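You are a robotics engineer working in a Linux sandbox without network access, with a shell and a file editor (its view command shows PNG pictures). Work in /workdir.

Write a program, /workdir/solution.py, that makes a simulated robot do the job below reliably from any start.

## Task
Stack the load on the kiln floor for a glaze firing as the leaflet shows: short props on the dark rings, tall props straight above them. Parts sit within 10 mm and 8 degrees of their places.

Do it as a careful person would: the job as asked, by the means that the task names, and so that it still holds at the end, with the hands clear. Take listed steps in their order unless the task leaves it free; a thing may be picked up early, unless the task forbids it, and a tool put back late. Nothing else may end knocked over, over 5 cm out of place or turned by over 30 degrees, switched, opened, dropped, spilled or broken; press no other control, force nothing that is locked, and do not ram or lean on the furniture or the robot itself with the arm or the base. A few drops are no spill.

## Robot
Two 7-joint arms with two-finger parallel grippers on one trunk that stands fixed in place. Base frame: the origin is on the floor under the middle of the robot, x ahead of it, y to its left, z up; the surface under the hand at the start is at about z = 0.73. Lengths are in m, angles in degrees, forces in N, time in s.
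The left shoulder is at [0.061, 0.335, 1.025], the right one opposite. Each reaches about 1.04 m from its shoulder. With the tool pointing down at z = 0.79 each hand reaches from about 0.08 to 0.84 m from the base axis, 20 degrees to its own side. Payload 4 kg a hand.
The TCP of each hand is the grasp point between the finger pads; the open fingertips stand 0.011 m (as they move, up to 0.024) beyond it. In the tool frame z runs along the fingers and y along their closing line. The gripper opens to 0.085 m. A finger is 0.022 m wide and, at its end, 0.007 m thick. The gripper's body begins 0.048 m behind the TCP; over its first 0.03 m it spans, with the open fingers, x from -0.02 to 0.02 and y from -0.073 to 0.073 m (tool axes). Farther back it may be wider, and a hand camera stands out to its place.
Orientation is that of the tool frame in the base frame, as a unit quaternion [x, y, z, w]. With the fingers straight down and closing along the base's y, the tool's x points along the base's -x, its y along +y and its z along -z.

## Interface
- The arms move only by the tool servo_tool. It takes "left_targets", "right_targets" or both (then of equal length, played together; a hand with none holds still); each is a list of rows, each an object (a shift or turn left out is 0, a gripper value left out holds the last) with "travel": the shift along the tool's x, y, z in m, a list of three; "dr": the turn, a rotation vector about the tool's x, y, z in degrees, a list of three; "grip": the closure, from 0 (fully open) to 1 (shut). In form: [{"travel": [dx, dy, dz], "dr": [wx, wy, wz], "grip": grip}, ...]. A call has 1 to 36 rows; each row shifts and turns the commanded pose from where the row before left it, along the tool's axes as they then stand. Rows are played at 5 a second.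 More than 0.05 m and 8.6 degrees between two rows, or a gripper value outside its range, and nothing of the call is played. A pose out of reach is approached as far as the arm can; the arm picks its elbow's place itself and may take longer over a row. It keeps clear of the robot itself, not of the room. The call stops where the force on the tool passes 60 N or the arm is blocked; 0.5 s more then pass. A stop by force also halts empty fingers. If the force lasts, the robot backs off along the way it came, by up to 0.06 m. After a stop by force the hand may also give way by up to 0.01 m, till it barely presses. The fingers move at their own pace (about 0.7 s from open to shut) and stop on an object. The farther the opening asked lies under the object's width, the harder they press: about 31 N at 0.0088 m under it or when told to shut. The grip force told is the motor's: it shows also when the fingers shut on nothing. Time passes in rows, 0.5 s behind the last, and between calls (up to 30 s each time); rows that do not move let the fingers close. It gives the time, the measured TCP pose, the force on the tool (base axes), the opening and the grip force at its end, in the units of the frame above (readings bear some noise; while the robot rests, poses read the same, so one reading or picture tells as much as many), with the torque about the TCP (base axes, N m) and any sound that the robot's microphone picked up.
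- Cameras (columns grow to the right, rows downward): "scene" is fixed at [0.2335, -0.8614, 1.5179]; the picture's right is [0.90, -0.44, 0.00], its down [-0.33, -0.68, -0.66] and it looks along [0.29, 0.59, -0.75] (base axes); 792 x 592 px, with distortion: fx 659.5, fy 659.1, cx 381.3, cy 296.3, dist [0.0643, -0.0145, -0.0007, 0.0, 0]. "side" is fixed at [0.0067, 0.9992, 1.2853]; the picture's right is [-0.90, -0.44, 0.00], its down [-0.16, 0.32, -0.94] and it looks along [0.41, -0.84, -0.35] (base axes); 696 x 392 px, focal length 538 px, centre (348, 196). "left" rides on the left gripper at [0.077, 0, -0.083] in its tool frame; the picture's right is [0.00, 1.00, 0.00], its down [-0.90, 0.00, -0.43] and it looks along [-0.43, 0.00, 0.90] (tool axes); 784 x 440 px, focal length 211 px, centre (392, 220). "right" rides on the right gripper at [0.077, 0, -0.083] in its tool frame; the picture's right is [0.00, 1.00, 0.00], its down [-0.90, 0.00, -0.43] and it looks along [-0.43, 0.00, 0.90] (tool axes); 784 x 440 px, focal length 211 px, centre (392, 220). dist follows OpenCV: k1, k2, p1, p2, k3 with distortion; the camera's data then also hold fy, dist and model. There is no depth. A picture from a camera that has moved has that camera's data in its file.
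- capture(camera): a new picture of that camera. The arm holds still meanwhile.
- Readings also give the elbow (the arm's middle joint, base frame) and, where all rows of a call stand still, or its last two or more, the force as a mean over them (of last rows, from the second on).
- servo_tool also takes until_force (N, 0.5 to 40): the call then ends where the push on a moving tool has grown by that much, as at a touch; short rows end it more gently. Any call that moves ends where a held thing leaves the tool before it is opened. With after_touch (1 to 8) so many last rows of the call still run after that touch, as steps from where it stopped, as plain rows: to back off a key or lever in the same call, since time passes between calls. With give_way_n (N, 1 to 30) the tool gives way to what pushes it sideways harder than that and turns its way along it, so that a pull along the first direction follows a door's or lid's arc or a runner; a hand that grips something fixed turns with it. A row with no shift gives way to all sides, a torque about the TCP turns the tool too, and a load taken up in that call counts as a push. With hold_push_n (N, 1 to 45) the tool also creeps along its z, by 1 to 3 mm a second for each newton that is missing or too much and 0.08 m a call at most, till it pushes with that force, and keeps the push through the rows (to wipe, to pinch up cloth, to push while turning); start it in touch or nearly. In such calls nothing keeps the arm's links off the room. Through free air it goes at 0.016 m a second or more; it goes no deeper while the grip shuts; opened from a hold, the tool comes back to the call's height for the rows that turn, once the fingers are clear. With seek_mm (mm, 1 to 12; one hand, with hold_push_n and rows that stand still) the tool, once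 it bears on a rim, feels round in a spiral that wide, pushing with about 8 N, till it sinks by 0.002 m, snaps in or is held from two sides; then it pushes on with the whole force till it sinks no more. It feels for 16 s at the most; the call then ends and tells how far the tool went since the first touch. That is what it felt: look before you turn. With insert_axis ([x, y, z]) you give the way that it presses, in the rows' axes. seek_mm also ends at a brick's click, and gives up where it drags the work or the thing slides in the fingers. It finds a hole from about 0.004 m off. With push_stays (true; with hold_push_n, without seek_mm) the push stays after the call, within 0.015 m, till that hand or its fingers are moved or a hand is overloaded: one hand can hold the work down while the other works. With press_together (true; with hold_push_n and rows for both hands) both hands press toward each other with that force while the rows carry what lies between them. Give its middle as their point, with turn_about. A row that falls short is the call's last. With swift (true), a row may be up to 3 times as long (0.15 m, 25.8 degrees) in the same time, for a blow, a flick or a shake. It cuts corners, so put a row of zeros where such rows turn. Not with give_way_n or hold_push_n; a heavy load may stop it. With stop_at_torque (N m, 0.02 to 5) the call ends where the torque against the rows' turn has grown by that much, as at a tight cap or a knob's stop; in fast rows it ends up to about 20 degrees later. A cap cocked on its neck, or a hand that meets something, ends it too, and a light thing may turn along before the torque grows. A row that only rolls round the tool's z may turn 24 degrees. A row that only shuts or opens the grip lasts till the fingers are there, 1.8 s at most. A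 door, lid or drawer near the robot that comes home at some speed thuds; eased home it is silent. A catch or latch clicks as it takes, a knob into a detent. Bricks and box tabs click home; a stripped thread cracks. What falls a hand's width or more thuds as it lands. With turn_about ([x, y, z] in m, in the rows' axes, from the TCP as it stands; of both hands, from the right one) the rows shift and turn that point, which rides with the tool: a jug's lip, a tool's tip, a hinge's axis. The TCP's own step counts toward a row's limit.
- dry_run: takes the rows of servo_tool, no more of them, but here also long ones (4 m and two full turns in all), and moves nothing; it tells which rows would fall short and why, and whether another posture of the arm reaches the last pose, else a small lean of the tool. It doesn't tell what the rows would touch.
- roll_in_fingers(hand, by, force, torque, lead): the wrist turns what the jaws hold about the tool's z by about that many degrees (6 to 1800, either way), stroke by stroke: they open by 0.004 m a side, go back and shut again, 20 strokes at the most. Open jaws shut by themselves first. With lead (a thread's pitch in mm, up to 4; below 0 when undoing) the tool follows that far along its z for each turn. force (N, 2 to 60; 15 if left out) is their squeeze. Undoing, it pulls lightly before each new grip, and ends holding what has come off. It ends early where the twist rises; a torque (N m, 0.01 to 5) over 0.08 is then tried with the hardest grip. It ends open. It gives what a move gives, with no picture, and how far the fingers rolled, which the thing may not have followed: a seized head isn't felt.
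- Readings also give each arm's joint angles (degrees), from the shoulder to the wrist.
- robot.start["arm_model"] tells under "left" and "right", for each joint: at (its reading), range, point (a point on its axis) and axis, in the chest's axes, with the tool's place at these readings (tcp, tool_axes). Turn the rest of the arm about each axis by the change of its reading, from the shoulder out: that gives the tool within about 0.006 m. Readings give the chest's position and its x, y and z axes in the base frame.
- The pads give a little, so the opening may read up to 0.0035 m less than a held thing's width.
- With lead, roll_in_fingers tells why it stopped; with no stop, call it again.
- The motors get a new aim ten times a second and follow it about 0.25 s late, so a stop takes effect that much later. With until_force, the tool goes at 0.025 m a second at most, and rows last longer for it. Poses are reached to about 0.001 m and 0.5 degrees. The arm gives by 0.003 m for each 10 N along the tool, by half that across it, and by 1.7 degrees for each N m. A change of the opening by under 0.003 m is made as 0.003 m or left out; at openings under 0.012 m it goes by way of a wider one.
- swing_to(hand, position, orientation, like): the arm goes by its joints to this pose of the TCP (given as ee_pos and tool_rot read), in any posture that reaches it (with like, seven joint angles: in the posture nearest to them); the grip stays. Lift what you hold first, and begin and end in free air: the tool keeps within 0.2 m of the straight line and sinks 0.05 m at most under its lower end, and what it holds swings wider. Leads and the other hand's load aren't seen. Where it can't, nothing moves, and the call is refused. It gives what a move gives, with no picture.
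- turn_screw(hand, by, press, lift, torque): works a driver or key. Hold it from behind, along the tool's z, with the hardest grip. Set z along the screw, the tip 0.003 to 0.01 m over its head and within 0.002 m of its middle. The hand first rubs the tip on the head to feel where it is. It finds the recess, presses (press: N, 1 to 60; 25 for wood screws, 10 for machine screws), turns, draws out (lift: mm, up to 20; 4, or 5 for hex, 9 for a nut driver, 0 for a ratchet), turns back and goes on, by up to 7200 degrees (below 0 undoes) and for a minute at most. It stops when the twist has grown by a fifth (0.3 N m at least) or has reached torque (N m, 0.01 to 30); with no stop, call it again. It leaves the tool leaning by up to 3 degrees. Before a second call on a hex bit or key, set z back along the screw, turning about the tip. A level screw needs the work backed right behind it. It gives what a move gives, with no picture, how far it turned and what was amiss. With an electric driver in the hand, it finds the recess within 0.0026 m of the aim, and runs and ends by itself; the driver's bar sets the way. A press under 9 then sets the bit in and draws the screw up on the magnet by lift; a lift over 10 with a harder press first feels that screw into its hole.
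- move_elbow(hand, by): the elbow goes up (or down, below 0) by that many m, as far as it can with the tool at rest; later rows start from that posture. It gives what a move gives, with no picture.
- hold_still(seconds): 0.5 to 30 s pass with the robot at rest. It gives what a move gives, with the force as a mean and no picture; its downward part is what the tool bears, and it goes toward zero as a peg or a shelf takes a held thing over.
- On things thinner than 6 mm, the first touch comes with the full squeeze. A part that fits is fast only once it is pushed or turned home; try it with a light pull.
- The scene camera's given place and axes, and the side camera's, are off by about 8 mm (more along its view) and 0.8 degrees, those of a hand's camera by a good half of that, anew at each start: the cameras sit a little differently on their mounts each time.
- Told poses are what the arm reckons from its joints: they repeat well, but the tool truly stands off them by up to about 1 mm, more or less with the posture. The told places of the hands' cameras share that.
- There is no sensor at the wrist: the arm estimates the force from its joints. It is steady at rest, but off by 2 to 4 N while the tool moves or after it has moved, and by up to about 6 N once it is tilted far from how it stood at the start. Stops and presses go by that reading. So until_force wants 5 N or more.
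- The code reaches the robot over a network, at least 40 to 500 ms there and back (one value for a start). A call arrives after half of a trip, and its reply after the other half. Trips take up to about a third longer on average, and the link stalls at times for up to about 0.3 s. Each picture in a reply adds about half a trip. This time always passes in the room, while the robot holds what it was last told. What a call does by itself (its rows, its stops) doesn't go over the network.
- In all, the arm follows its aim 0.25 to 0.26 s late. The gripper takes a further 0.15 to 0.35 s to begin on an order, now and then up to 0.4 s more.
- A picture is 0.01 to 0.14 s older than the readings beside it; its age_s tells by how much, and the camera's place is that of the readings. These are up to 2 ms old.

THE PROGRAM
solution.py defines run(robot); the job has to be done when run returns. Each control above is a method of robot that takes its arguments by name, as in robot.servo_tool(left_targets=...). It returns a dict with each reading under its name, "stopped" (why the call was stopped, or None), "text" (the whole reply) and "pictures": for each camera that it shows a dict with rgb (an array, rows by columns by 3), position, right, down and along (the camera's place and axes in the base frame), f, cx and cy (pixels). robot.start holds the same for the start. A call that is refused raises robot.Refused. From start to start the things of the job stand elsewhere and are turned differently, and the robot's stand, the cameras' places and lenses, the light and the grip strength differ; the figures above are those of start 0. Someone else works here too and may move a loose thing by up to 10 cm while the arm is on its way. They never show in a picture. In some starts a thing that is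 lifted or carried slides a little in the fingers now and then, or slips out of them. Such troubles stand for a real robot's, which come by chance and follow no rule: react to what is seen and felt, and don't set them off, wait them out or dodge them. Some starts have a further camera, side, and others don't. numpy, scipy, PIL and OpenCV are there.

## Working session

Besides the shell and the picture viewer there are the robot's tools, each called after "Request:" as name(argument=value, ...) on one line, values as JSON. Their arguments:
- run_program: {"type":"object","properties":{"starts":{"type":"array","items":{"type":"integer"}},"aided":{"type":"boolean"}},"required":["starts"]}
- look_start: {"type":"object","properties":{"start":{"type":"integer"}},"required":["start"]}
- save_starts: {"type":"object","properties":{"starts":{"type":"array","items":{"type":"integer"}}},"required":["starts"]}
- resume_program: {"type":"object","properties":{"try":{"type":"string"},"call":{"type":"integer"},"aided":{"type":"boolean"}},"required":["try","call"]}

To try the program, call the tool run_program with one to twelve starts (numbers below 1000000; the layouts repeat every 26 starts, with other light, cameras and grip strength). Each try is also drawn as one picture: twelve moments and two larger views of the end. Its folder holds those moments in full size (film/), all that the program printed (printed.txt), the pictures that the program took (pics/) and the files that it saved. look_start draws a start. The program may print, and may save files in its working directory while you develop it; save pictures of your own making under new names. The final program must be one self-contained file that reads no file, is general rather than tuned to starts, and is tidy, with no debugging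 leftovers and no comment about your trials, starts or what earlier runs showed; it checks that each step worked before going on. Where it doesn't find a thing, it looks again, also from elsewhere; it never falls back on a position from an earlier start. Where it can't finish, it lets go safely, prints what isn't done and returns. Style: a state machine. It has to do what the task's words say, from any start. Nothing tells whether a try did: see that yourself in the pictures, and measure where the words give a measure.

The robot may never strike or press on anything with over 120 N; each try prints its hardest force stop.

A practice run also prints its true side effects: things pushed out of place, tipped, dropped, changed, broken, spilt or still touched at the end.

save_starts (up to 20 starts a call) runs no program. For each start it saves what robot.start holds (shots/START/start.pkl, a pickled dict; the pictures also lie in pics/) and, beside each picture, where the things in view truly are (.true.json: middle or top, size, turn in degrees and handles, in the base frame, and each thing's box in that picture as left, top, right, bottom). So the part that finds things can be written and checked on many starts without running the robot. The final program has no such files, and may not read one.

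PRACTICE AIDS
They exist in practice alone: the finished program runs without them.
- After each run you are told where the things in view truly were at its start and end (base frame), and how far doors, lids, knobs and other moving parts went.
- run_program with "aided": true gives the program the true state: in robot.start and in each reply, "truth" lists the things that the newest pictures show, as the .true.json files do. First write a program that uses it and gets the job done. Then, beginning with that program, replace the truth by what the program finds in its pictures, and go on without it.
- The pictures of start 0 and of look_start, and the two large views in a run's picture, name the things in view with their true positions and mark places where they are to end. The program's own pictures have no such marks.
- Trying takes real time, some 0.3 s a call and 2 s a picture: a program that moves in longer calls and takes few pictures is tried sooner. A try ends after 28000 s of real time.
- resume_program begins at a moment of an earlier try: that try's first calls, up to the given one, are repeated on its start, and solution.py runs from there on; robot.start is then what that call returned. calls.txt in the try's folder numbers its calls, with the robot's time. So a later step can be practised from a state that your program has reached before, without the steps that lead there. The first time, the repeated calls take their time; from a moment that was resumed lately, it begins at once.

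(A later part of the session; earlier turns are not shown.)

```bash
cd /workdir && cat src/40_arm.py src/50_planner.py
```

```text
# ---------------------------------------------------------------------------------------------
# The arms
# ---------------------------------------------------------------------------------------------

class Halted(Exception):
    """A move ended before its goal."""


class Arm:
    """One arm: its readings, a model of its reach with the elbow up, and its moves. The mount is the
    error of its camera's told place. The bias makes the tool's readings agree with that place, and
    the offset makes both agree with the other arm at the kiln."""

    def __init__(self, robot, name):
        self.robot, self.name, self.reading = robot, name, robot.start
        model = robot.start["arm_model"][name]
        joints = np.array(model["point"] + [model["tcp"]]) + robot.start["chest position"]
        self.shoulder = joints[1]
        self.upper, self.fore, self.hand = length(joints[[3, 5, 7]] - joints[[1, 3, 5]])
        self.side = -np.sign(model["axis"][0][2])
        self.mount, self.bias, self.offset = np.zeros(6), np.zeros(3), np.zeros(3)
        self.bias = robot.start["pictures"][name]["position"] - self.pose.outer(CAMERA_IN_TOOL)[0]
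        self.aim = self.pose

    @property
    def pose(self):
        return Pose(self.reading[self.name + "_ee_pos"] + self.bias + self.offset,
                    Rotation.from_quat(self.reading[self.name + "_tool_rot"]).as_matrix())

    @property
    def gap(self):
        return self.reading[self.name + "_finger_gap"]

    @property
    def joints(self):
        return np.array(self.reading[self.name + "_joint angles"])

    def posture(self, pose):
        """Joint angles, wrist and elbow for these tool poses, with the elbow at its highest."""
        wrist = pose.p - self.hand * pose.axis
        span = wrist - self.shoulder
        far, a, b = length(span), self.upper, self.fore
        outward = unit(span * FLAT)
        lift = angle(span, UP) - np.degrees(np.arccos(np.clip((a * a + far * far - b * b) / (2 * a * far), -1, 1)))
        bend = np.degrees(np.arccos(np.clip((far * far - a * a - b * b) / (2 * a * b), -1, 1)))
        rise = np.radians(lift)[..., None]
        elbow = self.shoulder + a * (np.sin(rise) * outward + np.cos(rise) * UP)
        fore = unit(wrist - elbow)
        hinge = unit(np.cross(fore, pose.axis))
        joints = [-self.side * heading(span), lift, 0 * lift, bend,
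                  self.side * angle_about(np.cross(UP, outward), hinge, fore), angle(fore, pose.axis),
                  self.side * angle_about(hinge, -pose.R[..., 1], pose.axis)]
        return np.stack(joints, -1), wrist, elbow

    def ease(self, pose):
        """Degrees left before a joint's end, a stretched arm or a straight wrist."""
        q = self.posture(pose)[0]
        return np.min([130 - np.abs(q[..., 0]), q[..., 3] - 14, 144 - q[..., 3], 120 - np.abs(q[..., 4]),
                       q[..., 5] - 10, 114 - q[..., 5], 168 - np.abs(q[..., 6])], 0)

    def drawn_in(self, poses):
        """These poses, brought nearer where the arm would have to stretch too far."""
        span = poses.p - self.hand * poses.axis - self.shoulder
        most = np.sqrt(np.maximum((0.992 * (self.upper + self.fore)) ** 2 - span[..., 2] ** 2, 0))
        return poses.shifted(unit(span * FLAT) * np.minimum(most - length(span * FLAT), 0)[..., None])

    def sweep(self, start, goal):
        """Poses along a straight line, turning the way round that keeps the last joint in range."""
        ends = Pose.join([start, goal])
        lean = tipping(-UP, ends.axis)
        yaw = heading((turn(-lean) @ ends.R @ HAND_DOWN)[..., 0])
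        q = self.posture(ends)[0]
        if length(start.p - self.aim.p) < 0.002 and start.twist_to(self.aim) < 1:
            q[0] = self.joints
        by_joints = -self.side * np.diff(q[:, 0] + q[:, 6])[0]
        swing = by_joints + wrap(yaw[1] - yaw[0] - by_joints)
        steps = int(max(length(goal.p - start.p) / 0.025, (abs(swing) + length(lean[1] - lean[0])) / 7.5)) + 1
        t = np.linspace(0, 1, steps + 1)
        return Pose(start.p + np.outer(t, goal.p - start.p),
                    tool_axes(yaw[0] + swing * t, lean[0] + np.outer(t, lean[1] - lean[0])))

    def rows(self, path):
        """The path as rows for the robot, each from the one before."""
        path = Pose.join([self.aim, path])
        steps = path[:-1].inverse() @ path[1:]
        return [{"travel": p.tolist(), "dr": w.tolist()} for p, w in zip(steps.p, turn_vector(steps.R))]

    def reaches(self, path):
        """Asks the robot whether the arm can follow this path from where it is."""
        keep = np.union1d(np.linspace(0, len(path) - 1, 26).round().astype(int), np.argsort(self.ease(path))[:10])
        try:
            reply = self.robot.dry_run(**{self.name + "_targets": self.rows(path[keep])})
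        except self.robot.Refused:
            return False
        return "fall short" not in reply["text"]

    def follow(self, path, gap=None, **options):
        """Plays a path and lets the arm come to rest. Raises Halted if it doesn't get to the end."""
        rows = []
        for row in self.rows(path):
            parts = int(max(length(np.array(row["travel"])) / 0.035, length(np.array(row["dr"])) / 8.2)) + 1
            rows += [{key: [x / parts for x in value] for key, value in row.items()} for _ in range(parts)]
        if gap is not None:
            rows[0]["grip"] = float(np.clip(1 - gap / FULL_GAP, 0, 1))
        rows += [{}, {}]
        for first in range(0, len(rows), 36):
            self.reading = self.robot.servo_tool(**{self.name + "_targets": rows[first:first + 36]}, **options)
            if self.reading["stopped"] or "out of reach" in self.reading["text"]:
                break
        goal, now = Pose.join([path])[-1], self.pose
        if self.reading["stopped"] or length(now.p - goal.p) > 0.006 or now.twist_to(goal) > 3:
            self.aim = now
            raise Halted(self.reading["stopped"] or "the %s arm fell short" % self.name)
        self.aim = Pose((goal.p + now.p) / 2, goal.R @ turn(turn_vector(goal.R.T @ now.R) / 2))

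    def go(self, goal, gap=None, **options):
        self.follow(self.sweep(self.aim, goal)[1:], gap, **options)

    def rise(self, height, way=UP):
        """Draws the hand up, as far as the arm gets."""
        try:
            self.follow(self.drawn_in(self.aim.shifted(np.outer(stairs(0, height), way))))
        except Halted:
            if self.reading["stopped"]:
                raise

    def grip(self, gap):
        """Moves the fingers to this opening; 0 squeezes."""
        closure = float(np.clip(1 - gap / FULL_GAP, 0, 1))
        self.reading = self.robot.servo_tool(**{self.name + "_targets": [{"grip": closure}, {}]})

    def cramped(self):
        """Whether the posture has drifted far from elbow-up."""
        return abs(self.joints[2]) > 50 or self.joints[5] < 5 or abs(self.joints[4]) > 120

    def swing(self, goal):
        """Goes by the joints to this pose with the elbow up. Wants free air all round."""
        try:
            self.reading = self.robot.swing_to(
                hand=self.name, position=goal.p.tolist(), like=self.posture(goal)[0].tolist(),
                orientation=Rotation.from_matrix(goal.R).as_quat().tolist())
        except self.robot.Refused as why:
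            raise Halted(str(why))
        self.aim = self.pose


# ---------------------------------------------------------------------------------------------
# Planning
# ---------------------------------------------------------------------------------------------

SET_DOWN_GAP = 0.0015
TRAVEL_ROOM = 0.022
PITCHES = (0, 15, 28, 38, 45, 52, 60, 75, 90, 120, 135)


def hand(gap):
    return np.vstack(hand_parts(gap))


def loaded_hand(width, shape, held):
    """The spheres of a hand with a part in it."""
    points = held.outer(np.vstack([shape.hull, shape.edges[::2, 0]]))
    return np.vstack([hand(width), np.c_[points, np.full(len(points), 0.003)]])


def level_spin(pose):
    """The spin of a part about its own axis that makes its y level."""
    return heading(pose.R[2]) if angle(pose.axis, UP) > 3 else 0.0


def holds(shape, tilt, pitches):
    """Ways to pinch a tilted or upright part: the pinched point with the tool's axes, in the part's
    frame, the depth of the fingertips beyond it, and the width. A pitch is the angle between the
    fingers and the part's axis. A lying part may also be taken by its two ends."""
    pinch = shape.pinch
    point = UP * pinch.height * MM if tilt < 115 else shape.middle
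    for pitch in sorted({sign * pitch for pitch in pitches for sign in (1, -1)}):
        if abs(abs(pitch) - tilt) <= (30 if tilt < 10 else 62):
            for direction, width in zip(pinch.directions or (0,), pinch.widths):
                yield Pose(point, spin(direction - 90.0) @ turn([0, pitch, 0]) @ HAND_DOWN), pinch.depth * MM, width * MM
    if abs(tilt - 90) < 15 and 90 in pitches and not shape.period:
        for sign in (1, -1):
            yield Pose(shape.middle, np.array([[0, 0, 1], [sign, 0, 0], [0, sign, 0]])), 0.007, shape.height


def way_out(shape, part, tool):
    """The direction, as near to upward as may be, in which open fingers slide off a part."""
    closing = tool.R[..., 1]
    return part.axis if shape is BATT else unit(UP - closing * closing[..., 2:])


def calibration_poses(arm, point):
    """Tool poses that look at a point from four sides, each leant as little as the arm's reach allows."""
    outward = unit((point - arm.shoulder) * FLAT)
    for bearing, lean, distance in ((50, 0, 0.21), (130, 28, 0.26), (230, -28, 0.26), (290, 0, 0.29)):
        leans = outward * lean * arm.side + np.outer([0, 8, -8, 16, -16, 24, 32], np.cross(outward, UP))
        axes = tool_axes(heading(outward) + bearing * arm.side, leans)
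        tools = Pose(point - axes @ (distance * np.array([-0.12, 0, 0.993]) + CAMERA_IN_TOOL), axes)
        yield tools[np.argmax(np.minimum(arm.ease(tools), 8))]


@dataclass
class Stance:
    """The hand round a part, with the part's pose and the opening that the fingers have there."""
    cost: float
    part: Pose = None
    opening: float = 0.0


@dataclass
class Move:
    """A way to take a part from one stance to another; held is its pose in the tool's frame."""
    arm: Arm
    thing: Thing
    held: Pose
    width: float
    pick: Stance
    place: Stance = None

    @property
    def cost(self):
        return self.pick.cost + self.place.cost

    def tool(self, part):
        return part @ self.held.inverse()


class Planner:
    """Chooses grasps, viewpoints and routes that the arms reach and that keep clear of things."""

    def __init__(self, scene, arms):
        self.scene, self.arms, self.working, self.failures = scene, arms, None, []

    def strain(self, arm, tools):
        """A cost for poses near the limits of the arm's reach, far on the other side, or like one that
        has failed, and for a change of arm."""
        ease = np.minimum(arm.ease(tools), arm.ease(tools.raised(0.08)))
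        cost = np.where(ease > 0, 4 * np.exp(-np.abs(ease) / 10) + 6 * np.exp(-np.abs(ease) / 3), np.inf)
        cost += 8 * np.maximum(-arm.side * tools.p[..., 1] - 0.1, 0) + 0.6 * (arm is not self.working)
        for failed_arm, pose in self.failures:
            if failed_arm is arm:
                cost += 8 * (length(tools.p - pose.p) < 0.04) * np.exp(-(tools.twist_to(pose) / 35) ** 2)
        return cost

    def stance(self, arm, thing, parts, held, width):
        """The best of these poses of a part, which all fill the same space, for a hand that comes from above."""
        tools = parts @ held.inverse()
        lean, roll = angle(tools.axis, -UP), angle(tools.R[..., 1], UP) - 90
        cost = self.strain(arm, tools) + lean / 30 + (lean / 50) ** 2 + (roll / 10) ** 2
        usable = np.isfinite(cost) & (lean < 66) & (np.abs(roll) < 45)
        best = Stance(np.inf)
        if usable.any():
            parts, tools, cost = parts[usable], tools[usable], cost[usable]
            way = tools.shifted(np.multiply.outer([0, 0.02, 0.045], way_out(thing.shape, parts, tools)))
            shut = hand(width)[hand(width)[:, 2] > fingertip(width) - 0.005]
            for opening in np.minimum(width + np.array([0.024, 0.016, 0.01]), FULL_GAP):
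                own = self.scene.room(way[:, :1], hand(opening), [Thing(thing.shape, parts[0])]).min()
                other = self.scene.room(way, np.vstack([hand(opening), shut]), self.scene.things(thing)).min(0)
                risk = 15 * np.exp(-own / 0.003) + 30 * np.exp(-other / 0.0035)
                total = np.where(np.minimum(own, other) > 0.001, cost + risk, np.inf)
                if total.min() < best.cost:
                    best = Stance(total.min(), parts[np.argmin(total)], opening)
        return best

    def picks(self, thing, pose=None, pitches=PITCHES):
        """Ways to take hold of a part where it is, or in another pose; the best first."""
        shape, found = thing.shape, []
        there = Thing(shape, pose or thing.pose)
        for end, arm in itertools.product([there.pose, there.reversed()][:1 + (shape.reversible and there.tilt > 45)], self.arms):
            parts = end.spun([0.0] if shape.period else AROUND + level_spin(end))
            for tool, depth, width in holds(shape, angle(end.axis, UP), pitches):
                for share in (1.0, 0.6, 0.3):
                    held = tool.shifted(tool.axis * (share * depth - fingertip(width))).inverse()
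                    pick = self.stance(arm, thing, parts, held, width)
                    pick.cost += 4 * (1 - share)
                    if np.isfinite(pick.cost):
                        found.append(Move(arm, thing, held, width, pick))
                    if pick.cost < 4:
                        break
        return sorted(found, key=lambda move: move.pick.cost)

    def placing(self, move, goal, any_turn=False):
        """The best stance for setting a held part down at a goal."""
        period = move.thing.shape.period
        spins = np.arange(0.0, 360, period) if period and not any_turn else AROUND + level_spin(goal)
        return self.stance(move.arm, move.thing, goal.raised(SET_DOWN_GAP).spun(spins), move.held, move.width)

    def best_move(self, picks, goals, any_turn=False):
        """The best way to one of some goals, or None."""
        best = None
        for pick, goal in itertools.product(picks, goals):
            if best and pick.pick.cost + 1 > best.cost:
                break
            move = Move(pick.arm, pick.thing, pick.held, pick.width, pick.pick, self.placing(pick, goal, any_turn))
            if move.cost < (best.cost if best else np.inf):
                best = move
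        return best

    def free_spots(self, thing):
        """A few roomy, level places to set a part down; for a batt, on battens."""
        scene, shape = self.scene, thing.shape
        if shape is BATT:
            rests = [other.pose.raised(BATTENS.height) for other in scene.fixed if other.shape is BATTENS]
            return [rest for rest in rests if set(scene.over(Thing(BATT, rest.raised(-BATTENS.height)))) <= {thing}]
        places = grid(scene.board.pose.p, (0.14, 0.6), 0.015)
        places[:, 2] = scene.ground(places, [thing])
        rims = places[:, None] + (shape.radius + 0.005) * spin(AROUND[::2])[..., 0]
        level = (np.abs(scene.ground(rims, [thing]) - places[:, 2:]) < 0.001).all(1)
        known = (scene.board.distance(places) < 0.001) | (length(places - thing.middle) < 0.05)
        places = places[level & known & (places[:, 2] < scene.board.top + 0.001)]
        room = np.min([other.distance(places + UP * 0.015) for other in scene.things(thing, scene.table, scene.board)], 0)
        worth = np.minimum(room - shape.radius, 0.06) - 0.08 * length(places - scene.floor.pose.p)
        worth[room < shape.radius + 0.012] = -np.inf
        spots = []
        while len(spots) < 4 and np.isfinite(worth.max(initial=-np.inf)):
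            spots.append(Pose(places[np.argmax(worth)]))
            worth[length(places - spots[-1].p) < 0.08] = -np.inf
        return spots

    def aside(self, thing, picks):
        """The best move of a part to a free spot, or None. It is to stand there; failing that, to
        lie so that it can be stood up next."""
        spots = self.free_spots(thing)
        move = self.best_move(picks, spots, any_turn=thing.shape is not BATT)
        if thing.tilt < 45 or thing.shape is BATT or (move and move.cost < 20):
            return move
        lying = Pose([-thing.shape.height / 2, 0, thing.shape.hull[:, 0].max()], turn([0, 90, 0]))
        goals = [spot.spun(yaw) @ lying for spot in spots for yaw in AROUND[::3]]
        goals.sort(key=lambda goal: min((pick.pick.cost for pick in self.picks(thing, goal, (52,))), default=np.inf))
        other = self.best_move(picks, goals[:5], any_turn=True)
        return other if other and (not move or other.cost + 8 < move.cost) else move

    def route(self, arm, start, goal, spheres, without=()):
        """A path up from a start, over whatever is in the way, and down to a goal."""
        line = arm.sweep(start, goal)
        bow = np.outer(np.sin(np.linspace(0, np.pi, len(line))), [1, 0, 0])
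        line = max((line.shifted(bow * out) for out in (0, 0.05, 0.1, 0.15)), key=lambda path: min(arm.ease(path).min(), 12))
        levels = min(start.p[2], goal.p[2]) + np.arange(0, 0.4, 0.012)
        tight = self.scene.room(line.raised(levels[:, None] - line.p[:, 2]), spheres, self.scene.things(*without)) < TRAVEL_ROOM
        need = np.where(tight, levels[:, None] + 0.012, levels[0]).max(0)
        need = np.pad(need, 1, "edge")
        need = np.max([need[:-2], need[1:-1], need[2:]], 0)
        need[[0, -1]] = np.maximum(need[[0, -1]], [start.p[2], goal.p[2]])
        heights = np.minimum(np.maximum.accumulate(need), np.maximum.accumulate(need[::-1])[::-1])
        over = line.raised(heights - line.p[:, 2])
        up, down = start.raised(stairs(0, heights[0] - start.p[2])), goal.raised(stairs(heights[-1] - goal.p[2], 0))
        return Pose.join([arm.drawn_in(Pose.join([up, over, over[-1], down[:-1]])), goal])

    def viewpoint(self, arm, point, bearing, distance):
        """The cost and the pose of a hand that looks at a point from a bearing, as seen from the shoulder."""
        outward = unit((point - arm.shoulder) * FLAT)
        lean, back = (a.ravel() for a in np.meshgrid([0, -12, 12, -24, 24, -36], distance + np.array([0, 0.04, 0.08, 0.14])))
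        axes = tool_axes(heading(outward) + bearing * arm.side, np.outer(lean, np.cross(UP, outward)))
        tools = Pose(point - back[:, None] * axes[..., 2], axes)
        cost = self.strain(arm, tools) + (lean / 25) ** 2 + (back - distance) / 0.04
        cost[self.scene.room(tools, hand(FULL_GAP), self.scene.things()) < AMPLE_ROOM] = np.inf
        return cost.min(), tools[np.argmin(cost)]
```

```bash
cd /workdir && cat src/60_job.py; cat dev/dbg.py; cat dev/h.py; cat build.sh
```

```text
# ---------------------------------------------------------------------------------------------
# The job
# ---------------------------------------------------------------------------------------------

@dataclass(eq=False)
class Slot:
    """A part's place in the load: the leaflet's step, the spot on the kiln floor as seen from its
    handle, the height of its foot, and the part that it is to be centred on, if any."""
    step: int
    shape: Shape
    spot: tuple
    height: float
    on: Shape = None


LOAD = ([Slot(2, SHORT_PROP, spot, 45) for spot in PROP_SPOTS]
        + [Slot(3, CONE_PACK, FRONT_SPOT, 45), Slot(3, DISH, LEFT_SPOT, 45), Slot(3, DISH, RIGHT_SPOT, 45)]
        + [Slot(4, BATT, (0, 0), 87)]
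        + [Slot(5, TALL_PROP, spot, 96) for spot in PROP_SPOTS]
        + [Slot(6, EGG_CUP, FRONT_SPOT, 96), Slot(6, TUMBLER, LEFT_SPOT, 96), Slot(6, TUMBLER, RIGHT_SPOT, 96)]
        + [Slot(7, BATT, (0, 0), 158)]
        + [Slot(8, CUP, FRONT_SPOT, 167), Slot(8, DISC, RIGHT_SPOT, 167), Slot(8, JAR, LEFT_SPOT, 167)]
        + [Slot(9, VASE, RIGHT_SPOT, 177, DISC), Slot(9, LID, LEFT_SPOT, 202, JAR)])

TOUCH = 8.0
PLAIN_COST = 14.0
DETOUR_COST = 8.0


class State(Enum):
    MAKE_ROOM = auto()
    FIND_KILN = auto()
    SURVEY = auto()
    INSPECT = auto()
    CHOOSE = auto()
    APPROACH = auto()
    GRASP = auto()
    LIFT = auto()
    CARRY = auto()
    SET_DOWN = auto()
    CHECK = auto()
    RECOVER = auto()
    FINISH = auto()
    DONE = auto()


class Stuck(Exception):
    """The job can't go on."""


class Job:
    """The state machine. Each state is the method of its name, which returns the next state."""

    def __init__(self, robot):
        self.robot = robot
        self.arms = [Arm(robot, "left"), Arm(robot, "right")]
        self.arm = self.scene = self.planner = self.move = self.slot = None
        self.holding = False
        self.views, self.confirmed = [], set()
        self.doubts, self.searched, self.lost = [], [], []
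        self.tries, self.load_checked = Counter(), False

    def run(self):
        state = State.MAKE_ROOM
        while state is not State.DONE:
            try:
                state = getattr(self, state.name.lower())()
            except Halted as why:
                print("Halted in %s: %s" % (state.name, why))
                state = State.RECOVER if state is not State.FINISH else State.DONE
            except Stuck as why:
                print("Can't go on: %s" % why)
                state = State.FINISH
        undone = [slot for slot in LOAD if not (self.scene and self.part_in(slot, 0.008))]
        print("Not done: " + ", ".join("step %d %s" % (slot.step, slot.shape.name) for slot in undone)
              if undone else "The load is stacked.")

    def count(self, what, most):
        """Counts a try at something and returns how many went before."""
        self.tries[what, self.slot] += 1
        if self.tries[what, self.slot] > most:
            raise Stuck("too many tries at " + what)
        return self.tries[what, self.slot] - 1

    # The load

    def goal(self, slot):
        goal = self.scene.floor.pose @ Pose(np.array([*slot.spot, slot.height]) * MM)
        for thing in self.scene.parts:
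            if thing.shape is slot.on and length((thing.pose.p - goal.p) * FLAT) < 0.01:
                goal = goal.shifted((thing.pose.p - goal.p) * FLAT)
        return goal

    def part_in(self, slot, tolerance):
        """The part that sits in a slot, or None. A tolerance of 1 mm also stands for 0.8 degrees."""
        goal, degrees = self.goal(slot), 0.8 * tolerance / MM
        for thing in self.scene.parts:
            turned = wrap(heading(thing.pose.R[:, 0]) - heading(goal.R[:, 0]), slot.shape.period) if slot.shape.period else 0
            if thing.shape is slot.shape and length(thing.pose.p - goal.p) < tolerance and max(thing.tilt, abs(turned)) < degrees:
                return thing
        return None

    def seated(self, slot):
        """The part in a slot, unless it is still worth setting right."""
        fussy = slot is self.slot and self.tries["moves", slot] < 3
        return self.part_in(slot, 0.004 if fussy else 0.007)

    def on_kiln(self, thing):
        floor, hull = self.scene.floor, thing.pose.outer(thing.shape.hull)
        return thing.top > floor.top and floor.distance(hull * FLAT + floor.middle * UP).min() < -0.002

    def covered(self, thing):
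        """Whether a part is out of sight under a batt that lies level on its props."""
        batts = [self.part_in(slot, 0.02) for slot in LOAD if slot.shape is BATT]
        return self.on_kiln(thing) and any(batt and batt.tilt < 2 and batt.middle[2] > thing.top for batt in batts)

    def uppermost(self, thing):
        """The part that has to go first to free this one, which may be itself."""
        higher = [other for other in self.scene.over(thing) if other.middle[2] > thing.middle[2] + 0.003]
        return self.uppermost(max(higher, key=lambda other: other.top)) if higher else thing

    def missing(self):
        return list((Counter(slot.shape for slot in LOAD) - Counter(thing.shape for thing in self.scene.parts)).elements())

    # Moving and looking

    def park(self, arm):
        rest = Pose([0.37, 0.53 * arm.side, 1.1], tool_axes(150 * arm.side))
        if self.planner:
            arm.follow(self.planner.route(arm, arm.aim, rest, hand(FULL_GAP)), FULL_GAP)
        else:
            arm.go(arm.aim.raised(1.1 - arm.aim.p[2]))
            arm.go(rest, FULL_GAP)
        if arm.cramped():
            arm.swing(rest)

    def use(self, arm):
        """Makes this the working arm, with the other one out of its way."""
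        if self.arm and (self.arm is not arm or arm.cramped()):
            self.park(self.arm)
        self.arm = arm
        if self.planner:
            self.planner.working = arm

    def travel(self, goal):
        """Moves the empty hand."""
        if self.planner:
            self.arm.follow(self.planner.route(self.arm, self.arm.aim, goal, hand(FULL_GAP)), FULL_GAP)
        else:
            self.arm.go(goal, FULL_GAP)

    def look(self):
        return View(self.arm, self.robot.capture(camera=self.arm.name)["pictures"][self.arm.name])

    def tour(self, poses):
        """Views from those of these poses that the arm gets to."""
        views = []
        for pose in poses:
            try:
                self.travel(pose)
            except Halted:
                if self.arm.reading["stopped"]:
                    raise
            views.append(self.look())
        return views

    def look_round(self, point):
        """Views of a point from three sides."""
        def viewpoints(arm):
            found = [self.planner.viewpoint(arm, point, bearing, 0.11) for bearing in (100, 180, 260)]
            return sum(min(cost, 30) for cost, _ in found), arm, [pose for cost, pose in found if cost < 30]
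        _, arm, poses = min(map(viewpoints, self.arms), key=lambda choice: choice[0])
        self.use(arm)
        return self.tour(sorted(poses, key=lambda pose: pose.twist_to(arm.aim)))

    def recheck(self, view, focus, without=()):
        """Fits the parts near the one in focus to a new view. Those that aren't there give doubts."""
        for thing in sorted(self.scene.parts, key=lambda other: other is not focus):
            apart = length((thing.middle - focus.middle) * FLAT)
            if thing in without or apart > 0.15 or self.covered(thing) or view.slant(thing.middle) > 50:
                continue
            sighting = fit(thing, [view], self.scene.things(thing), SLIDING)
            if sighting.quality > 0.42 and thing is focus:
                thing.pose = sighting.thing.pose
            elif thing is focus or (sighting.shown > 0.6 and thing not in self.confirmed
                                    and (sighting.quality < 0.3 or length(sighting.thing.middle - thing.middle) > 0.006)):
                self.doubts.append(thing.middle)

    def review(self, thing, views):
        """Fits a part freely to several close views, also end for end. Forgets it if they don't bear it out."""
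        others = self.scene.things(thing)
        sighting = fit(thing, views, others)
        if sighting.shown < 1.2:
            return
        if sighting.quality < (0.35 if self.on_kiln(thing) else 0.55):
            self.scene.parts.remove(thing)
            return
        thing.pose = sighting.thing.pose
        self.scene.settle(thing, views)
        self.confirmed.add(thing)

    def set_right_way_round(self, thing, views):
        if thing.shape.period == 360:
            other = thing.pose.spun(180.0)
        elif thing.tilt > 45 and not (thing.shape.reversible or thing.shape.period):
            other = thing.reversed()
        else:
            return
        best = max((fit(Thing(thing.shape, pose), views, self.scene.things(thing), SLIDING) for pose in (thing.pose, other)),
                   key=lambda sighting: sighting.edges)
        thing.pose = best.thing.pose
        self.scene.settle(thing, views)

    def grips(self):
        """Whether the fingers stand as far apart as the part is wide."""
        return -0.005 < self.arm.gap - self.move.width < 0.004

    # The states

    def make_room(self):
        for arm in self.arms:
            self.park(arm)
        self.arm = None
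        return State.FIND_KILN

    def find_kiln(self):
        """Finds the kiln floor from above, then calibrates both cameras on its edges and rings."""
        attempt = self.count("finding the kiln floor", 6)
        self.use(self.arms[attempt % 2])
        aside = (0.03, 0.15, -0.05)[attempt // 2] * self.arm.side
        view, = self.tour([Pose([0.46, aside, 1.06], tool_axes(180 * self.arm.side, (0, -22, 0)))])
        places = grid(np.array([0.5, 0, 0.739]), (0.2, 0.3), 0.007)
        pale = cv2.blur(colour_match(view.hsv, FLOOR.colour), (61, 61))
        places = places[sample(pale, view.project(places + UP * FLOOR.height)[0]) > 0.8 - 0.15 * attempt]
        if not len(places):
            return State.FIND_KILN
        sighting = best_fit(FLOOR, places, spin(np.arange(0.0, 360, 5)), [view], [], motions((15, 15, 15), (0, 0, 10)))
        if sighting.edges < 0.65:
            return State.FIND_KILN
        self.views, floors = [view], {}
        for arm in sorted(self.arms, key=lambda other: other is not self.arm):
            self.use(arm)
            self.views += self.tour(calibration_poses(arm, sighting.thing.pose.p + UP * FLOOR.height))
            floors[arm] = Thing(FLOOR, sighting.thing.pose)
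            if calibrate(floors[arm], [view for view in self.views if view.arm is arm]) > 0.3:
                arm.mount = np.zeros(6)
                return State.FIND_KILN
        both = Pose.join([floor.pose for floor in floors.values()])
        self.scene = Scene(Thing(FLOOR, Pose(both.p.mean(0), spin(heading(both.R[..., 0].sum(0))))))
        for arm, floor in floors.items():
            arm.offset = self.scene.floor.pose.p - floor.pose.p
            arm.aim = arm.aim.shifted(arm.offset)
        for view in self.views:
            view.mount()
        return State.SURVEY

    def survey(self):
        """Looks over the whole table for the parts that are missing, from new places each time."""
        attempt = self.count("finding " + ", ".join(sorted({shape.name for shape in self.missing()})), 3)
        scene, views, self.views = self.scene, self.views, []
        shift, yaw = ((0, 0, 0), (-0.04, 0.07, 0), (0.03, -0.06, 0.03))[attempt], (180, 130, 220)[attempt]
        for arm in sorted(self.arms, key=lambda other: other is not self.arm):
            self.use(arm)
            stops = [(0.11, 0.12), (0.11, 0.28), (0.11, 0.44), (-0.06, 0.44), (-0.06, 0.28), (-0.06, 0.12)]
            eyes = scene.floor.pose.p + (np.c_[stops, np.full(6, 0.26)] + shift) * [1, arm.side, 1]
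            axes = tool_axes(yaw * arm.side)
            poses = [Pose(eye - axes @ CAMERA_IN_TOOL, axes) for eye in eyes]
            for index, pose in enumerate(poses):
                while scene.room(poses[index], hand(FULL_GAP), scene.things()) < TRAVEL_ROOM:
                    poses[index] = poses[index].raised(0.02)
            views += self.tour(poses)
        if not scene.board and not scene.find_fixtures(views):
            return State.SURVEY
        self.planner = self.planner or Planner(scene, self.arms)
        places = grid(scene.board.pose.p + [0.04, 0, 0], (0.26, 0.62), 0.003)
        for sighting in scene.find(self.missing(), views, places):
            thing = sighting.thing
            if sighting.quality < 0.6 or thing.tilt > 1 or thing.shape.period == 360:
                self.doubts.append(thing.middle)
        self.lost, self.searched, self.tries["hunches", self.slot] = self.missing() if attempt else [], [], 0
        return State.INSPECT

    def inspect(self):
        """Takes a close look where there is a doubt, and searches round about for what is missing."""
        if not self.doubts:
            wanted = Counter(self.missing()) - Counter(self.lost)
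            hunch = self.scene.hunch(wanted, self.searched) if self.tries["hunches", self.slot] < 3 else None
            if hunch is None:
                return State.SURVEY if wanted else State.CHOOSE
            self.tries["hunches", self.slot] += 1
            self.doubts.append(hunch)
        self.count("seeing where the parts are", 30)
        point = min(self.doubts, key=lambda doubt: length(doubt - self.arm.aim.p))
        self.doubts = [doubt for doubt in self.doubts if length(doubt - point) > 0.075]
        views, scene = self.look_round(point), self.scene
        self.searched.append(point)
        near = [thing for thing in scene.parts if length((thing.middle - point) * FLAT) < 0.11 and not self.covered(thing)]
        for thing in near:
            self.review(thing, views)
        if self.missing():
            found = [sighting.thing for sighting in scene.find(self.missing(), views, grid(point, (0.15, 0.15), 0.003))]
            self.confirmed.update(found)
            near += found
        for thing in near:
            if thing in scene.parts and not any(thing is self.seated(slot) for slot in LOAD):
                self.set_right_way_round(thing, views)
        return State.INSPECT

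    def choose(self):
        """Finds the first slot of the load that isn't filled and plans a move toward filling it."""
        slot = next((slot for slot in LOAD if not self.seated(slot)), None)
        if (not slot or slot.shape is BATT) and not self.load_checked:
            self.load_checked = True
            self.doubts.append(self.scene.floor.pose.p + UP * ((slot or LOAD[-1]).height * MM - 0.02))
            return State.INSPECT
        if not slot:
            return State.FINISH
        if slot is not self.slot:
            self.slot, self.confirmed, self.planner.failures = slot, set(), []
        self.count("plans for the " + slot.shape.name, 25)
        move = self.plan(slot)
        if not move:
            return State.SURVEY
< truncated lines 326-461 >
... and length(move.place.part.p - self.goal(self.slot).p) < 0.005:
                sighting = fit(under, [view], self.scene.things(under), SLIDING, (3, 2, 1.5))
                if sighting.quality > 0.5 and sighting.shown > 0.3:
                    move.place.part = move.place.part.shifted(sighting.thing.pose.p - under.pose.p)
                    under.pose = sighting.thing.pose
        place = move.tool(move.place.part)
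        if place.twist_to(arm.aim) > 6:
            self.count("setting down the " + thing.shape.name, 5)
            move.place = self.planner.placing(move, move.place.part.raised(-SET_DOWN_GAP))
            if move.place.cost > 2 * PLAIN_COST:
                raise Halted("the %s has turned in the fingers" % thing.shape.name)
            return State.CARRY
        try:
            arm.follow(Pose.join([place.raised(arm.aim.p[2] - place.p[2]), place]), until_force=TOUCH)
        except Halted:
            if not self.grips() or length(arm.pose.p - place.p) > 0.004:
                raise
        arm.grip(move.place.opening)
        self.holding = False
        thing.pose = move.place.part.raised(-SET_DOWN_GAP)
        if thing.shape.reversible and thing.tilt > 120:
            thing.pose = thing.reversed()
        return State.CHECK

    def check(self):
        """Draws the hand up and looks where the part has come to stand."""
        self.arm.rise(0.07)
        self.confirmed.clear()
        self.recheck(self.look(), self.move.thing)
        return State.INSPECT

    def recover(self):
        """After a halt: finds another way for a part that is still held, or draws back and looks."""
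        self.count("getting past a halt", 10)
        arm, move, scene = self.arm, self.move, self.scene
        if not self.planner:
            return State.MAKE_ROOM
        self.doubts.append(arm.pose.p * FLAT + UP * (scene.ground(arm.pose.p[None], [move.thing] if move else [])[0] + 0.02))
        if self.holding and self.grips():
            self.planner.failures.append((arm, move.tool(move.place.part)))
            arm.rise(0.02)
            self.measure_hold()
            other = self.planner.aside(move.thing, [move])
            move.place = other.place if other else Stance(0.0, move.pick.part.raised(SET_DOWN_GAP), move.pick.opening)
            return State.CARRY
        if self.holding:
            self.holding = False
            scene.parts.remove(move.thing)
        else:
            self.planner.failures.append((arm, arm.pose))
        if move and arm.gap < move.pick.opening - 0.003:
            arm.grip(move.pick.opening)
        arm.rise(0.08)
        return State.INSPECT

    def finish(self):
        """Sets down whatever is still held and takes the hands clear."""
        arm, move = self.arm, self.move
        if self.holding:
            with contextlib.suppress(Halted):
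                back = move.tool(move.pick.part).raised(0.015)
                arm.follow(self.planner.route(arm, arm.aim, back, self.load_spheres(), [move.thing]))
            with contextlib.suppress(Halted):
                arm.go(arm.aim.raised(-self.scene.fall(move.thing.shape, arm.aim @ move.held, [move.thing])), until_force=TOUCH)
            arm.grip(move.pick.opening)
            move.thing.pose = arm.pose @ move.held
            arm.rise(0.08)
        if arm:
            self.park(arm)
        return State.DONE


def run(robot):
    Job(robot).run()


import pickle, time, traceback
LOG = []; SHOTS = []; J = None; TRUTH = []
NAME = {'short kiln prop': SHORT_PROP, 'tall kiln prop': TALL_PROP, 'vented kiln batt': BATT, 'salt dish': DISH, 'small tumbler': TUMBLER, 'cone pack': CONE_PACK, 'egg cup': EGG_CUP, 'little jar': JAR}
def log(*a): LOG.append(' '.join(str(x) for x in a))
def mm(v): return str(np.round(np.array(v) * 1e3, 1).tolist()).replace(' ', '')
def terr(t):
    c = [q for q in TRUTH if NAME.get(q['name']) is t.shape]
    if not c: return ''
    q = min(c, key=lambda q: length(t.middle - q['centre']))
    s = ' err' + mm(t.middle - q['centre']) + ' tilt %.0f/%s' % (t.tilt, q['tilt'])
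    if t.shape.period: s += ' dyaw %.1f' % wrap(heading(t.pose.R[:, 0]) - q['yaw'], t.shape.period)
    return s
class Spy:
    def __init__(s, r): s.r = r; s.start = r.start; s.Refused = r.Refused; s.n = 0; s.t = 0; s.pics = 0
    def __getattr__(s, name):
        def call(**k):
            s.n += 1
            out = getattr(s.r, name)(**k); s.t = out.get('t', s.t)
            if name == 'capture':
                s.pics += 1; TRUTH[:] = out.get('truth') or []
                a = J.arm; sc = J.scene
                SHOTS.append(dict(n=s.n, cam=a.name, state=J.now, tool=(a.pose.p, a.pose.R), gap=a.gap, mount=a.mount.copy(), offset=a.offset.copy(), truth=list(TRUTH),
                                  pic={k: v for k, v in out['pictures'][a.name].items() if k != 'rgb'},
                                  things=[(t.shape.name, t.pose.p, t.pose.R) for t in sc.things()] if sc else [], clutter=np.float16(sc.clutter) if sc else None,
                                  focus=sc.things().index(J.move.thing) if J.move and J.move.thing in sc.things() else None,
                                  held=(J.move.held.p, J.move.held.R) if J.move else None))
                log('    pic', len(SHOTS) - 1, 'call', s.n)
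            elif name == 'dry_run':
                if 'fall short' in out['text']: log('    dry:', out['text'][:200].replace('\n', ' '))
            elif out.get('stopped') or 'out of reach' in out['text'] or 'sound' in out['text'].lower() or 'heard' in out['text'].lower():
                log('    call', s.n, name, 'stopped:', out.get('stopped'), '|', [l for l in out['text'].split('\n') if not l.startswith(('left_', 'right_', 'chest', 't:'))])
            return out
        return call
_fit = fit; DEPTH = [0]
def fit(thing, views, others, *a, **k):
    s = _fit(thing, views, others, *a, **k)
    caller = __import__('sys')._getframe(1).f_code.co_name
    if caller in ('recheck', 'review', 'grasp', 'measure_hold') or (caller == '<genexpr>' and J.now in ('inspect',)) or caller == 'set_down':
        if caller != 'recheck' or thing is J.move.thing or (s.shown > .6 and s.quality < .45):
            log('      fit', caller, thing.shape.name, 'q %.2f/%.2f shown %.1f' % (s.edges, s.colour, s.shown), 'moved', mm(s.thing.middle - thing.middle), '%.1f' % s.thing.pose.twist_to(thing.pose), terr(s.thing))
    return s
def wrapstate(name):
    f = getattr(Job, name)
    def g(self):
        self.now = name; t0 = time.process_time(); log('%s t=%.0f call %d' % (name.upper(), self.robot.t, self.robot.n))
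        try: r = f(self)
        except (Halted, Stuck) as e: log('  !!', type(e).__name__, e); raise
        m = self.move
        if name == 'choose' and r in (State.APPROACH, State.CHOOSE):
            a, b = m.tool(m.pick.part), m.tool(m.place.part)
            log('  plan', m.thing.shape.name, mm(m.thing.middle), 'tilt %.0f' % m.thing.tilt, m.arm.name, 'VIA' * int(length(m.place.part.p - self.goal(self.slot).p) > .005), mm(m.place.part.p), 'cost %.1f+%.1f lean %.0f/%.0f open %.0f/%.0f ease %.0f/%.0f' % (m.pick.cost, m.place.cost, angle(a.axis, -UP), angle(b.axis, -UP), (m.pick.opening - m.width) * 1e3, (m.place.opening - m.width) * 1e3, m.arm.ease(a), m.arm.ease(b)))
        if name in ('grasp', 'carry'): log('  gap %.1f of %.1f' % (self.arm.gap * 1e3, m.width * 1e3), 'q', self.arm.joints.round().tolist())
        if name == 'find_kiln' and self.scene: log('  floor', mm(self.scene.floor.pose.p), heading(self.scene.floor.pose.R[:, 0]).round(1), [(a.mount * [1e3, 1e3, 1e3, 1, 1, 1]).round(1).tolist() for a in self.arms], mm(self.arms[0].offset))
        if name in ('survey', 'inspect') and self.missing(): log('  missing', [s.name for s in self.missing()])
        if time.process_time() - t0 > 4: log('  cpu %.0f' % (time.process_time() - t0))
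        return r
    setattr(Job, name, g)
for st in State:
    if st is not State.DONE: wrapstate(st.name.lower())
_grip = Arm.grip
def grip(self, gap):
    a = self.pose; _grip(self, gap); b = self.pose
    if J.move:
        m = J.move; want = m.tool(m.pick.part if gap == 0 else m.place.part)
        log('  grip %.0f off plan' % (gap * 1e3), mm((a.p - want.p) @ want.R), '%.1f' % a.twist_to(want), 'then', mm((b.p - a.p) @ a.R), '%.1f' % a.twist_to(b))
Arm.grip = grip
_mh = Job.measure_hold
def measure_hold(self):
    m = self.move; e = Thing(m.thing.shape, self.arm.pose @ m.held); h = m.held
    v = _mh(self)
    log('  hold expected' + terr(e), '| change', mm(m.thing.middle - e.middle), '%.0f' % h.twist_to(m.held), '| now' + terr(m.thing))
    return v
Job.measure_hold = measure_hold
DROPS = {}
_follow = Arm.follow
def follow(self, path, gap=None, **o):
    if J.now == 'carry' and DROPS:
        J.carries = getattr(J, 'carries', 0) + 1
        if J.carries in DROPS:
            _follow(self, path[:max(1, int(len(path) * DROPS[J.carries]))]); self.grip(self.gap + .012); self.grip(0); log('  TEST DROP', J.move.thing.shape.name, mm(self.pose.p)); print('test drop', J.move.thing.shape.name)
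            raise Halted('test drop')
    _follow(self, path, gap, **o)
Arm.follow = follow
_cal = calibrate
def calibrate(*a):
    r = _cal(*a); log('  calibrate %.2f' % r); return r
def run(robot):
    global J
    t0 = time.time(); J = Job(Spy(robot))
    try: J.run()
    except Exception: log(traceback.format_exc()); print(traceback.format_exc()[-600:])
    finally:
        if J.scene:
            for s in LOAD:
                t = J.part_in(s, .02)
                if t: log('END', s.shape.name, mm(J.scene.floor.pose.R.T @ (t.pose.p - J.goal(s).p)), '%.1f' % t.tilt)
        print('t %.0f calls %d pics %d real %.0f cpu %.0f' % (J.robot.t, J.robot.n, J.robot.pics, time.time() - t0, time.process_time()))
        open('log.txt', 'w').write('\n'.join(LOG) + '\n'); pickle.dump(SHOTS, open('shots.pkl', 'wb'))
import pickle,glob,time,sys,os
for f in sorted(glob.glob('src/[1-5]*.py')): exec(compile(open(f).read(),f,'exec'))
class FakeArm:
    def __init__(s,name): s.name=name;s.mount=np.zeros(6);s.offset=np.zeros(3)
def load(run,arms=None):
    D=pickle.load(open(f'runs/{run}/shots.pkl','rb'));arms=arms or {n:FakeArm(n) for n in('left','right')};V=[]
    for s in D['shots']:
        a=arms[s['cam']];r=s['read']
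        a.pose=Pose(r[a.name+'_ee_pos'],Rotation.from_quat(r[a.name+'_tool_rot']).as_matrix());a.gap=r[a.name+'_finger_gap']
        v=View(a,s['pic']);v.tag=s['tag'];v.rgb=s['pic']['rgb'];V.append(v)
    return D['truth'],V,arms
RUNS=['008_start1','008_start3']+['012_start%d'%i for i in(2,4,6,8,9,11,13,15,16,20)]
def draw(v,things,z=2,others=()):
    im=cv2.resize(np.uint8(np.clip(v.rgb if hasattr(v,'rgb') else v.image,0,255))[:,:,::-1],None,fx=z,fy=z,interpolation=cv2.INTER_CUBIC).copy()
    for t in things:
        p,_,w,_=v.outline(t,[o for o in others if o is not t])
        if len(p):
          for q,ww in zip(v.project(t.pose.outer(p))[0],w): cv2.circle(im,tuple(np.int32((q+.5)*z)),1 if z>2 else 0,(0,255,0) if ww>.6 else (255,255,0),-1)
    return im
def crop(v,t,half=45,z=4,others=()):
    im=np.pad(draw(v,[t],z,others),((half*z,)*2,(half*z,)*2,(0,0)));u=np.int32(np.clip(v.project(t.middle[None])[0][0],0,[783,439])*z)
    return im[u[1]:u[1]+2*half*z,u[0]:u[0]+2*half*z].copy()
def sheet(ims,cols,out='view/a.png'):
    ims=list(ims)
    while len(ims)%cols: ims.append(ims[0]*0)
    cv2.imwrite(out,np.vstack([np.hstack(ims[i:i+cols]) for i in range(0,len(ims),cols)]))
def truefloor(T):
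    F=[t for t in T if 'floor' in t['name']][0];c=np.array(F['centre'])-spin(F['yaw'])@[0,-.007,0];c[2]=.739
    return c,F['yaw']
def loadcal(run):
    T,V,arms=load(run);c,yaw=truefloor(T);fl=Thing(FLOOR,Pose(c,spin(yaw)))
    for a in arms.values(): calibrate(fl,[v for v in V if v.tag in('cal',) and v.arm is a])
    T,V,arms=load(run,arms)
    for v in V: v.mount()
    for v in V: v.mount()
    return T,V,fl
def ortho(V,z,x0,x1,y0,y1,k=1000):
    X,Y=np.meshgrid(np.arange(x1,x0,-1/k),np.arange(y1,y0,-1/k),indexing='ij');P=np.stack([X,Y,0*X+z],-1)
    A=np.array([np.where(v.sees(P)[...,None],sample(v.rgb,v.project(P)[0]),np.nan) for v in V])
    import warnings;warnings.simplefilter('ignore')
    return np.uint8(np.nan_to_num(np.nanmedian(A,0)))[:,:,::-1].copy()
ALL=[SHORT_PROP]*3+[TALL_PROP]*3+[BATT,DISH,TUMBLER]*2+[CONE_PACK,EGG_CUP,CUP,DISC,JAR,LID,VASE]
NAME={'short kiln prop':SHORT_PROP,'tall kiln prop':TALL_PROP,'vented kiln batt':BATT,'salt dish':DISH,'small tumbler':TUMBLER,'cone pack':CONE_PACK,'egg cup':EGG_CUP,'little jar':JAR}
def dump(sc,run): pickle.dump(dict(fixed=[(t.shape.name,t.pose.p,t.pose.R) for t in sc.fixed],parts=[(t.shape.name,t.pose.p,t.pose.R) for t in sc.parts],clutter=sc.clutter),open(f'dev/sc_{run}.pkl','wb'))
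def undump(run):
    D=pickle.load(open(f'dev/sc_{run}.pkl','rb'));S={s.name:s for s in ALL+[TABLE,BOARD,FLOOR,LEAFLET,BATTENS]}
    F=[Thing(S[n],Pose(p,R)) for n,p,R in D['fixed']];sc=Scene(F[1]);sc.fixed=F;sc.table=F[0];sc.board=F[2];sc.parts=[Thing(S[n],Pose(p,R)) for n,p,R in D['parts']];sc.clutter=D['clutter'];return sc
SHAPES={s.name:s for s in ALL+[TABLE,BOARD,FLOOR,LEAFLET,BATTENS]}
class Run:
    def __init__(s,run):
        s.dir=glob.glob(f'runs/{run}*')[0];s.S=pickle.load(open(s.dir+'/shots.pkl','rb'));s.files=sorted(f for f in glob.glob(s.dir+'/pics/*.png') if not os.path.basename(f).startswith('000_'));s.arms={n:FakeArm(n) for n in('left','right')}
        for x in s.S: s.arms[x['cam']].mount=x['mount'];s.arms[x['cam']].offset=x.get('offset',np.zeros(3))
    def rgb(s,i): return cv2.imread(s.files[i])[:,:,::-1].copy()
    def view(s,i):
        x=s.S[i];a=s.arms[x['cam']];a.pose=Pose(*x['tool']);a.gap=x['gap'];rgb=s.rgb(i);v=View(a,dict(x['pic'],rgb=rgb));v.rgb=rgb;v.i=i;v.truth=x['truth'];v.state=x['state'];return v
    def things(s,i): return [Thing(SHAPES[n],Pose(p,R)) for n,p,R in s.S[i]['things']]
def truething(q):
    sh=NAME[q['name']];return Thing(sh,Pose(np.array(q['centre'])-UP*(sh.height/2 if sh is not CONE_PACK else .017),spin(float(q['yaw']))))
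def zoom(v,things,size=380,half=None,others=(),at=None):
    c=things[0].middle if at is None else at;h=half or max(20,int(211*(things[0].shape.radius+.012)/length(v.camera.p-c)));u=np.int32(np.clip(v.project(c[None])[0][0],0,[783,439]));k=size/(2*h)
    im=np.pad(v.rgb,((h,h),(h,h),(0,0)))[u[1]:u[1]+2*h,u[0]:u[0]+2*h,::-1];im=cv2.resize(np.uint8(255*(im/255)**.7),(size,size),interpolation=cv2.INTER_CUBIC)
    for t in things:
        p,_,w,_=v.outline(t,[o for o in others if o is not t])
        if len(p):
            for q,ww in zip(v.project(t.pose.outer(p))[0],w): cv2.circle(im,tuple(np.int32((q+.5-u+h)*k)),1,(0,255,0) if ww>.6 else (255,255,0),-1)
    cv2.putText(im,str(getattr(v,'i',''))+' '+getattr(v,'state',''),(2,14),0,.5,(0,255,255));return im
#!/bin/sh
cd /workdir; cat src/[1-6]*.py > solution.py
[ "$1" = dbg ] && cat dev/dbg.py >> solution.py
python3 -m py_compile solution.py && wc -l solution.py
```

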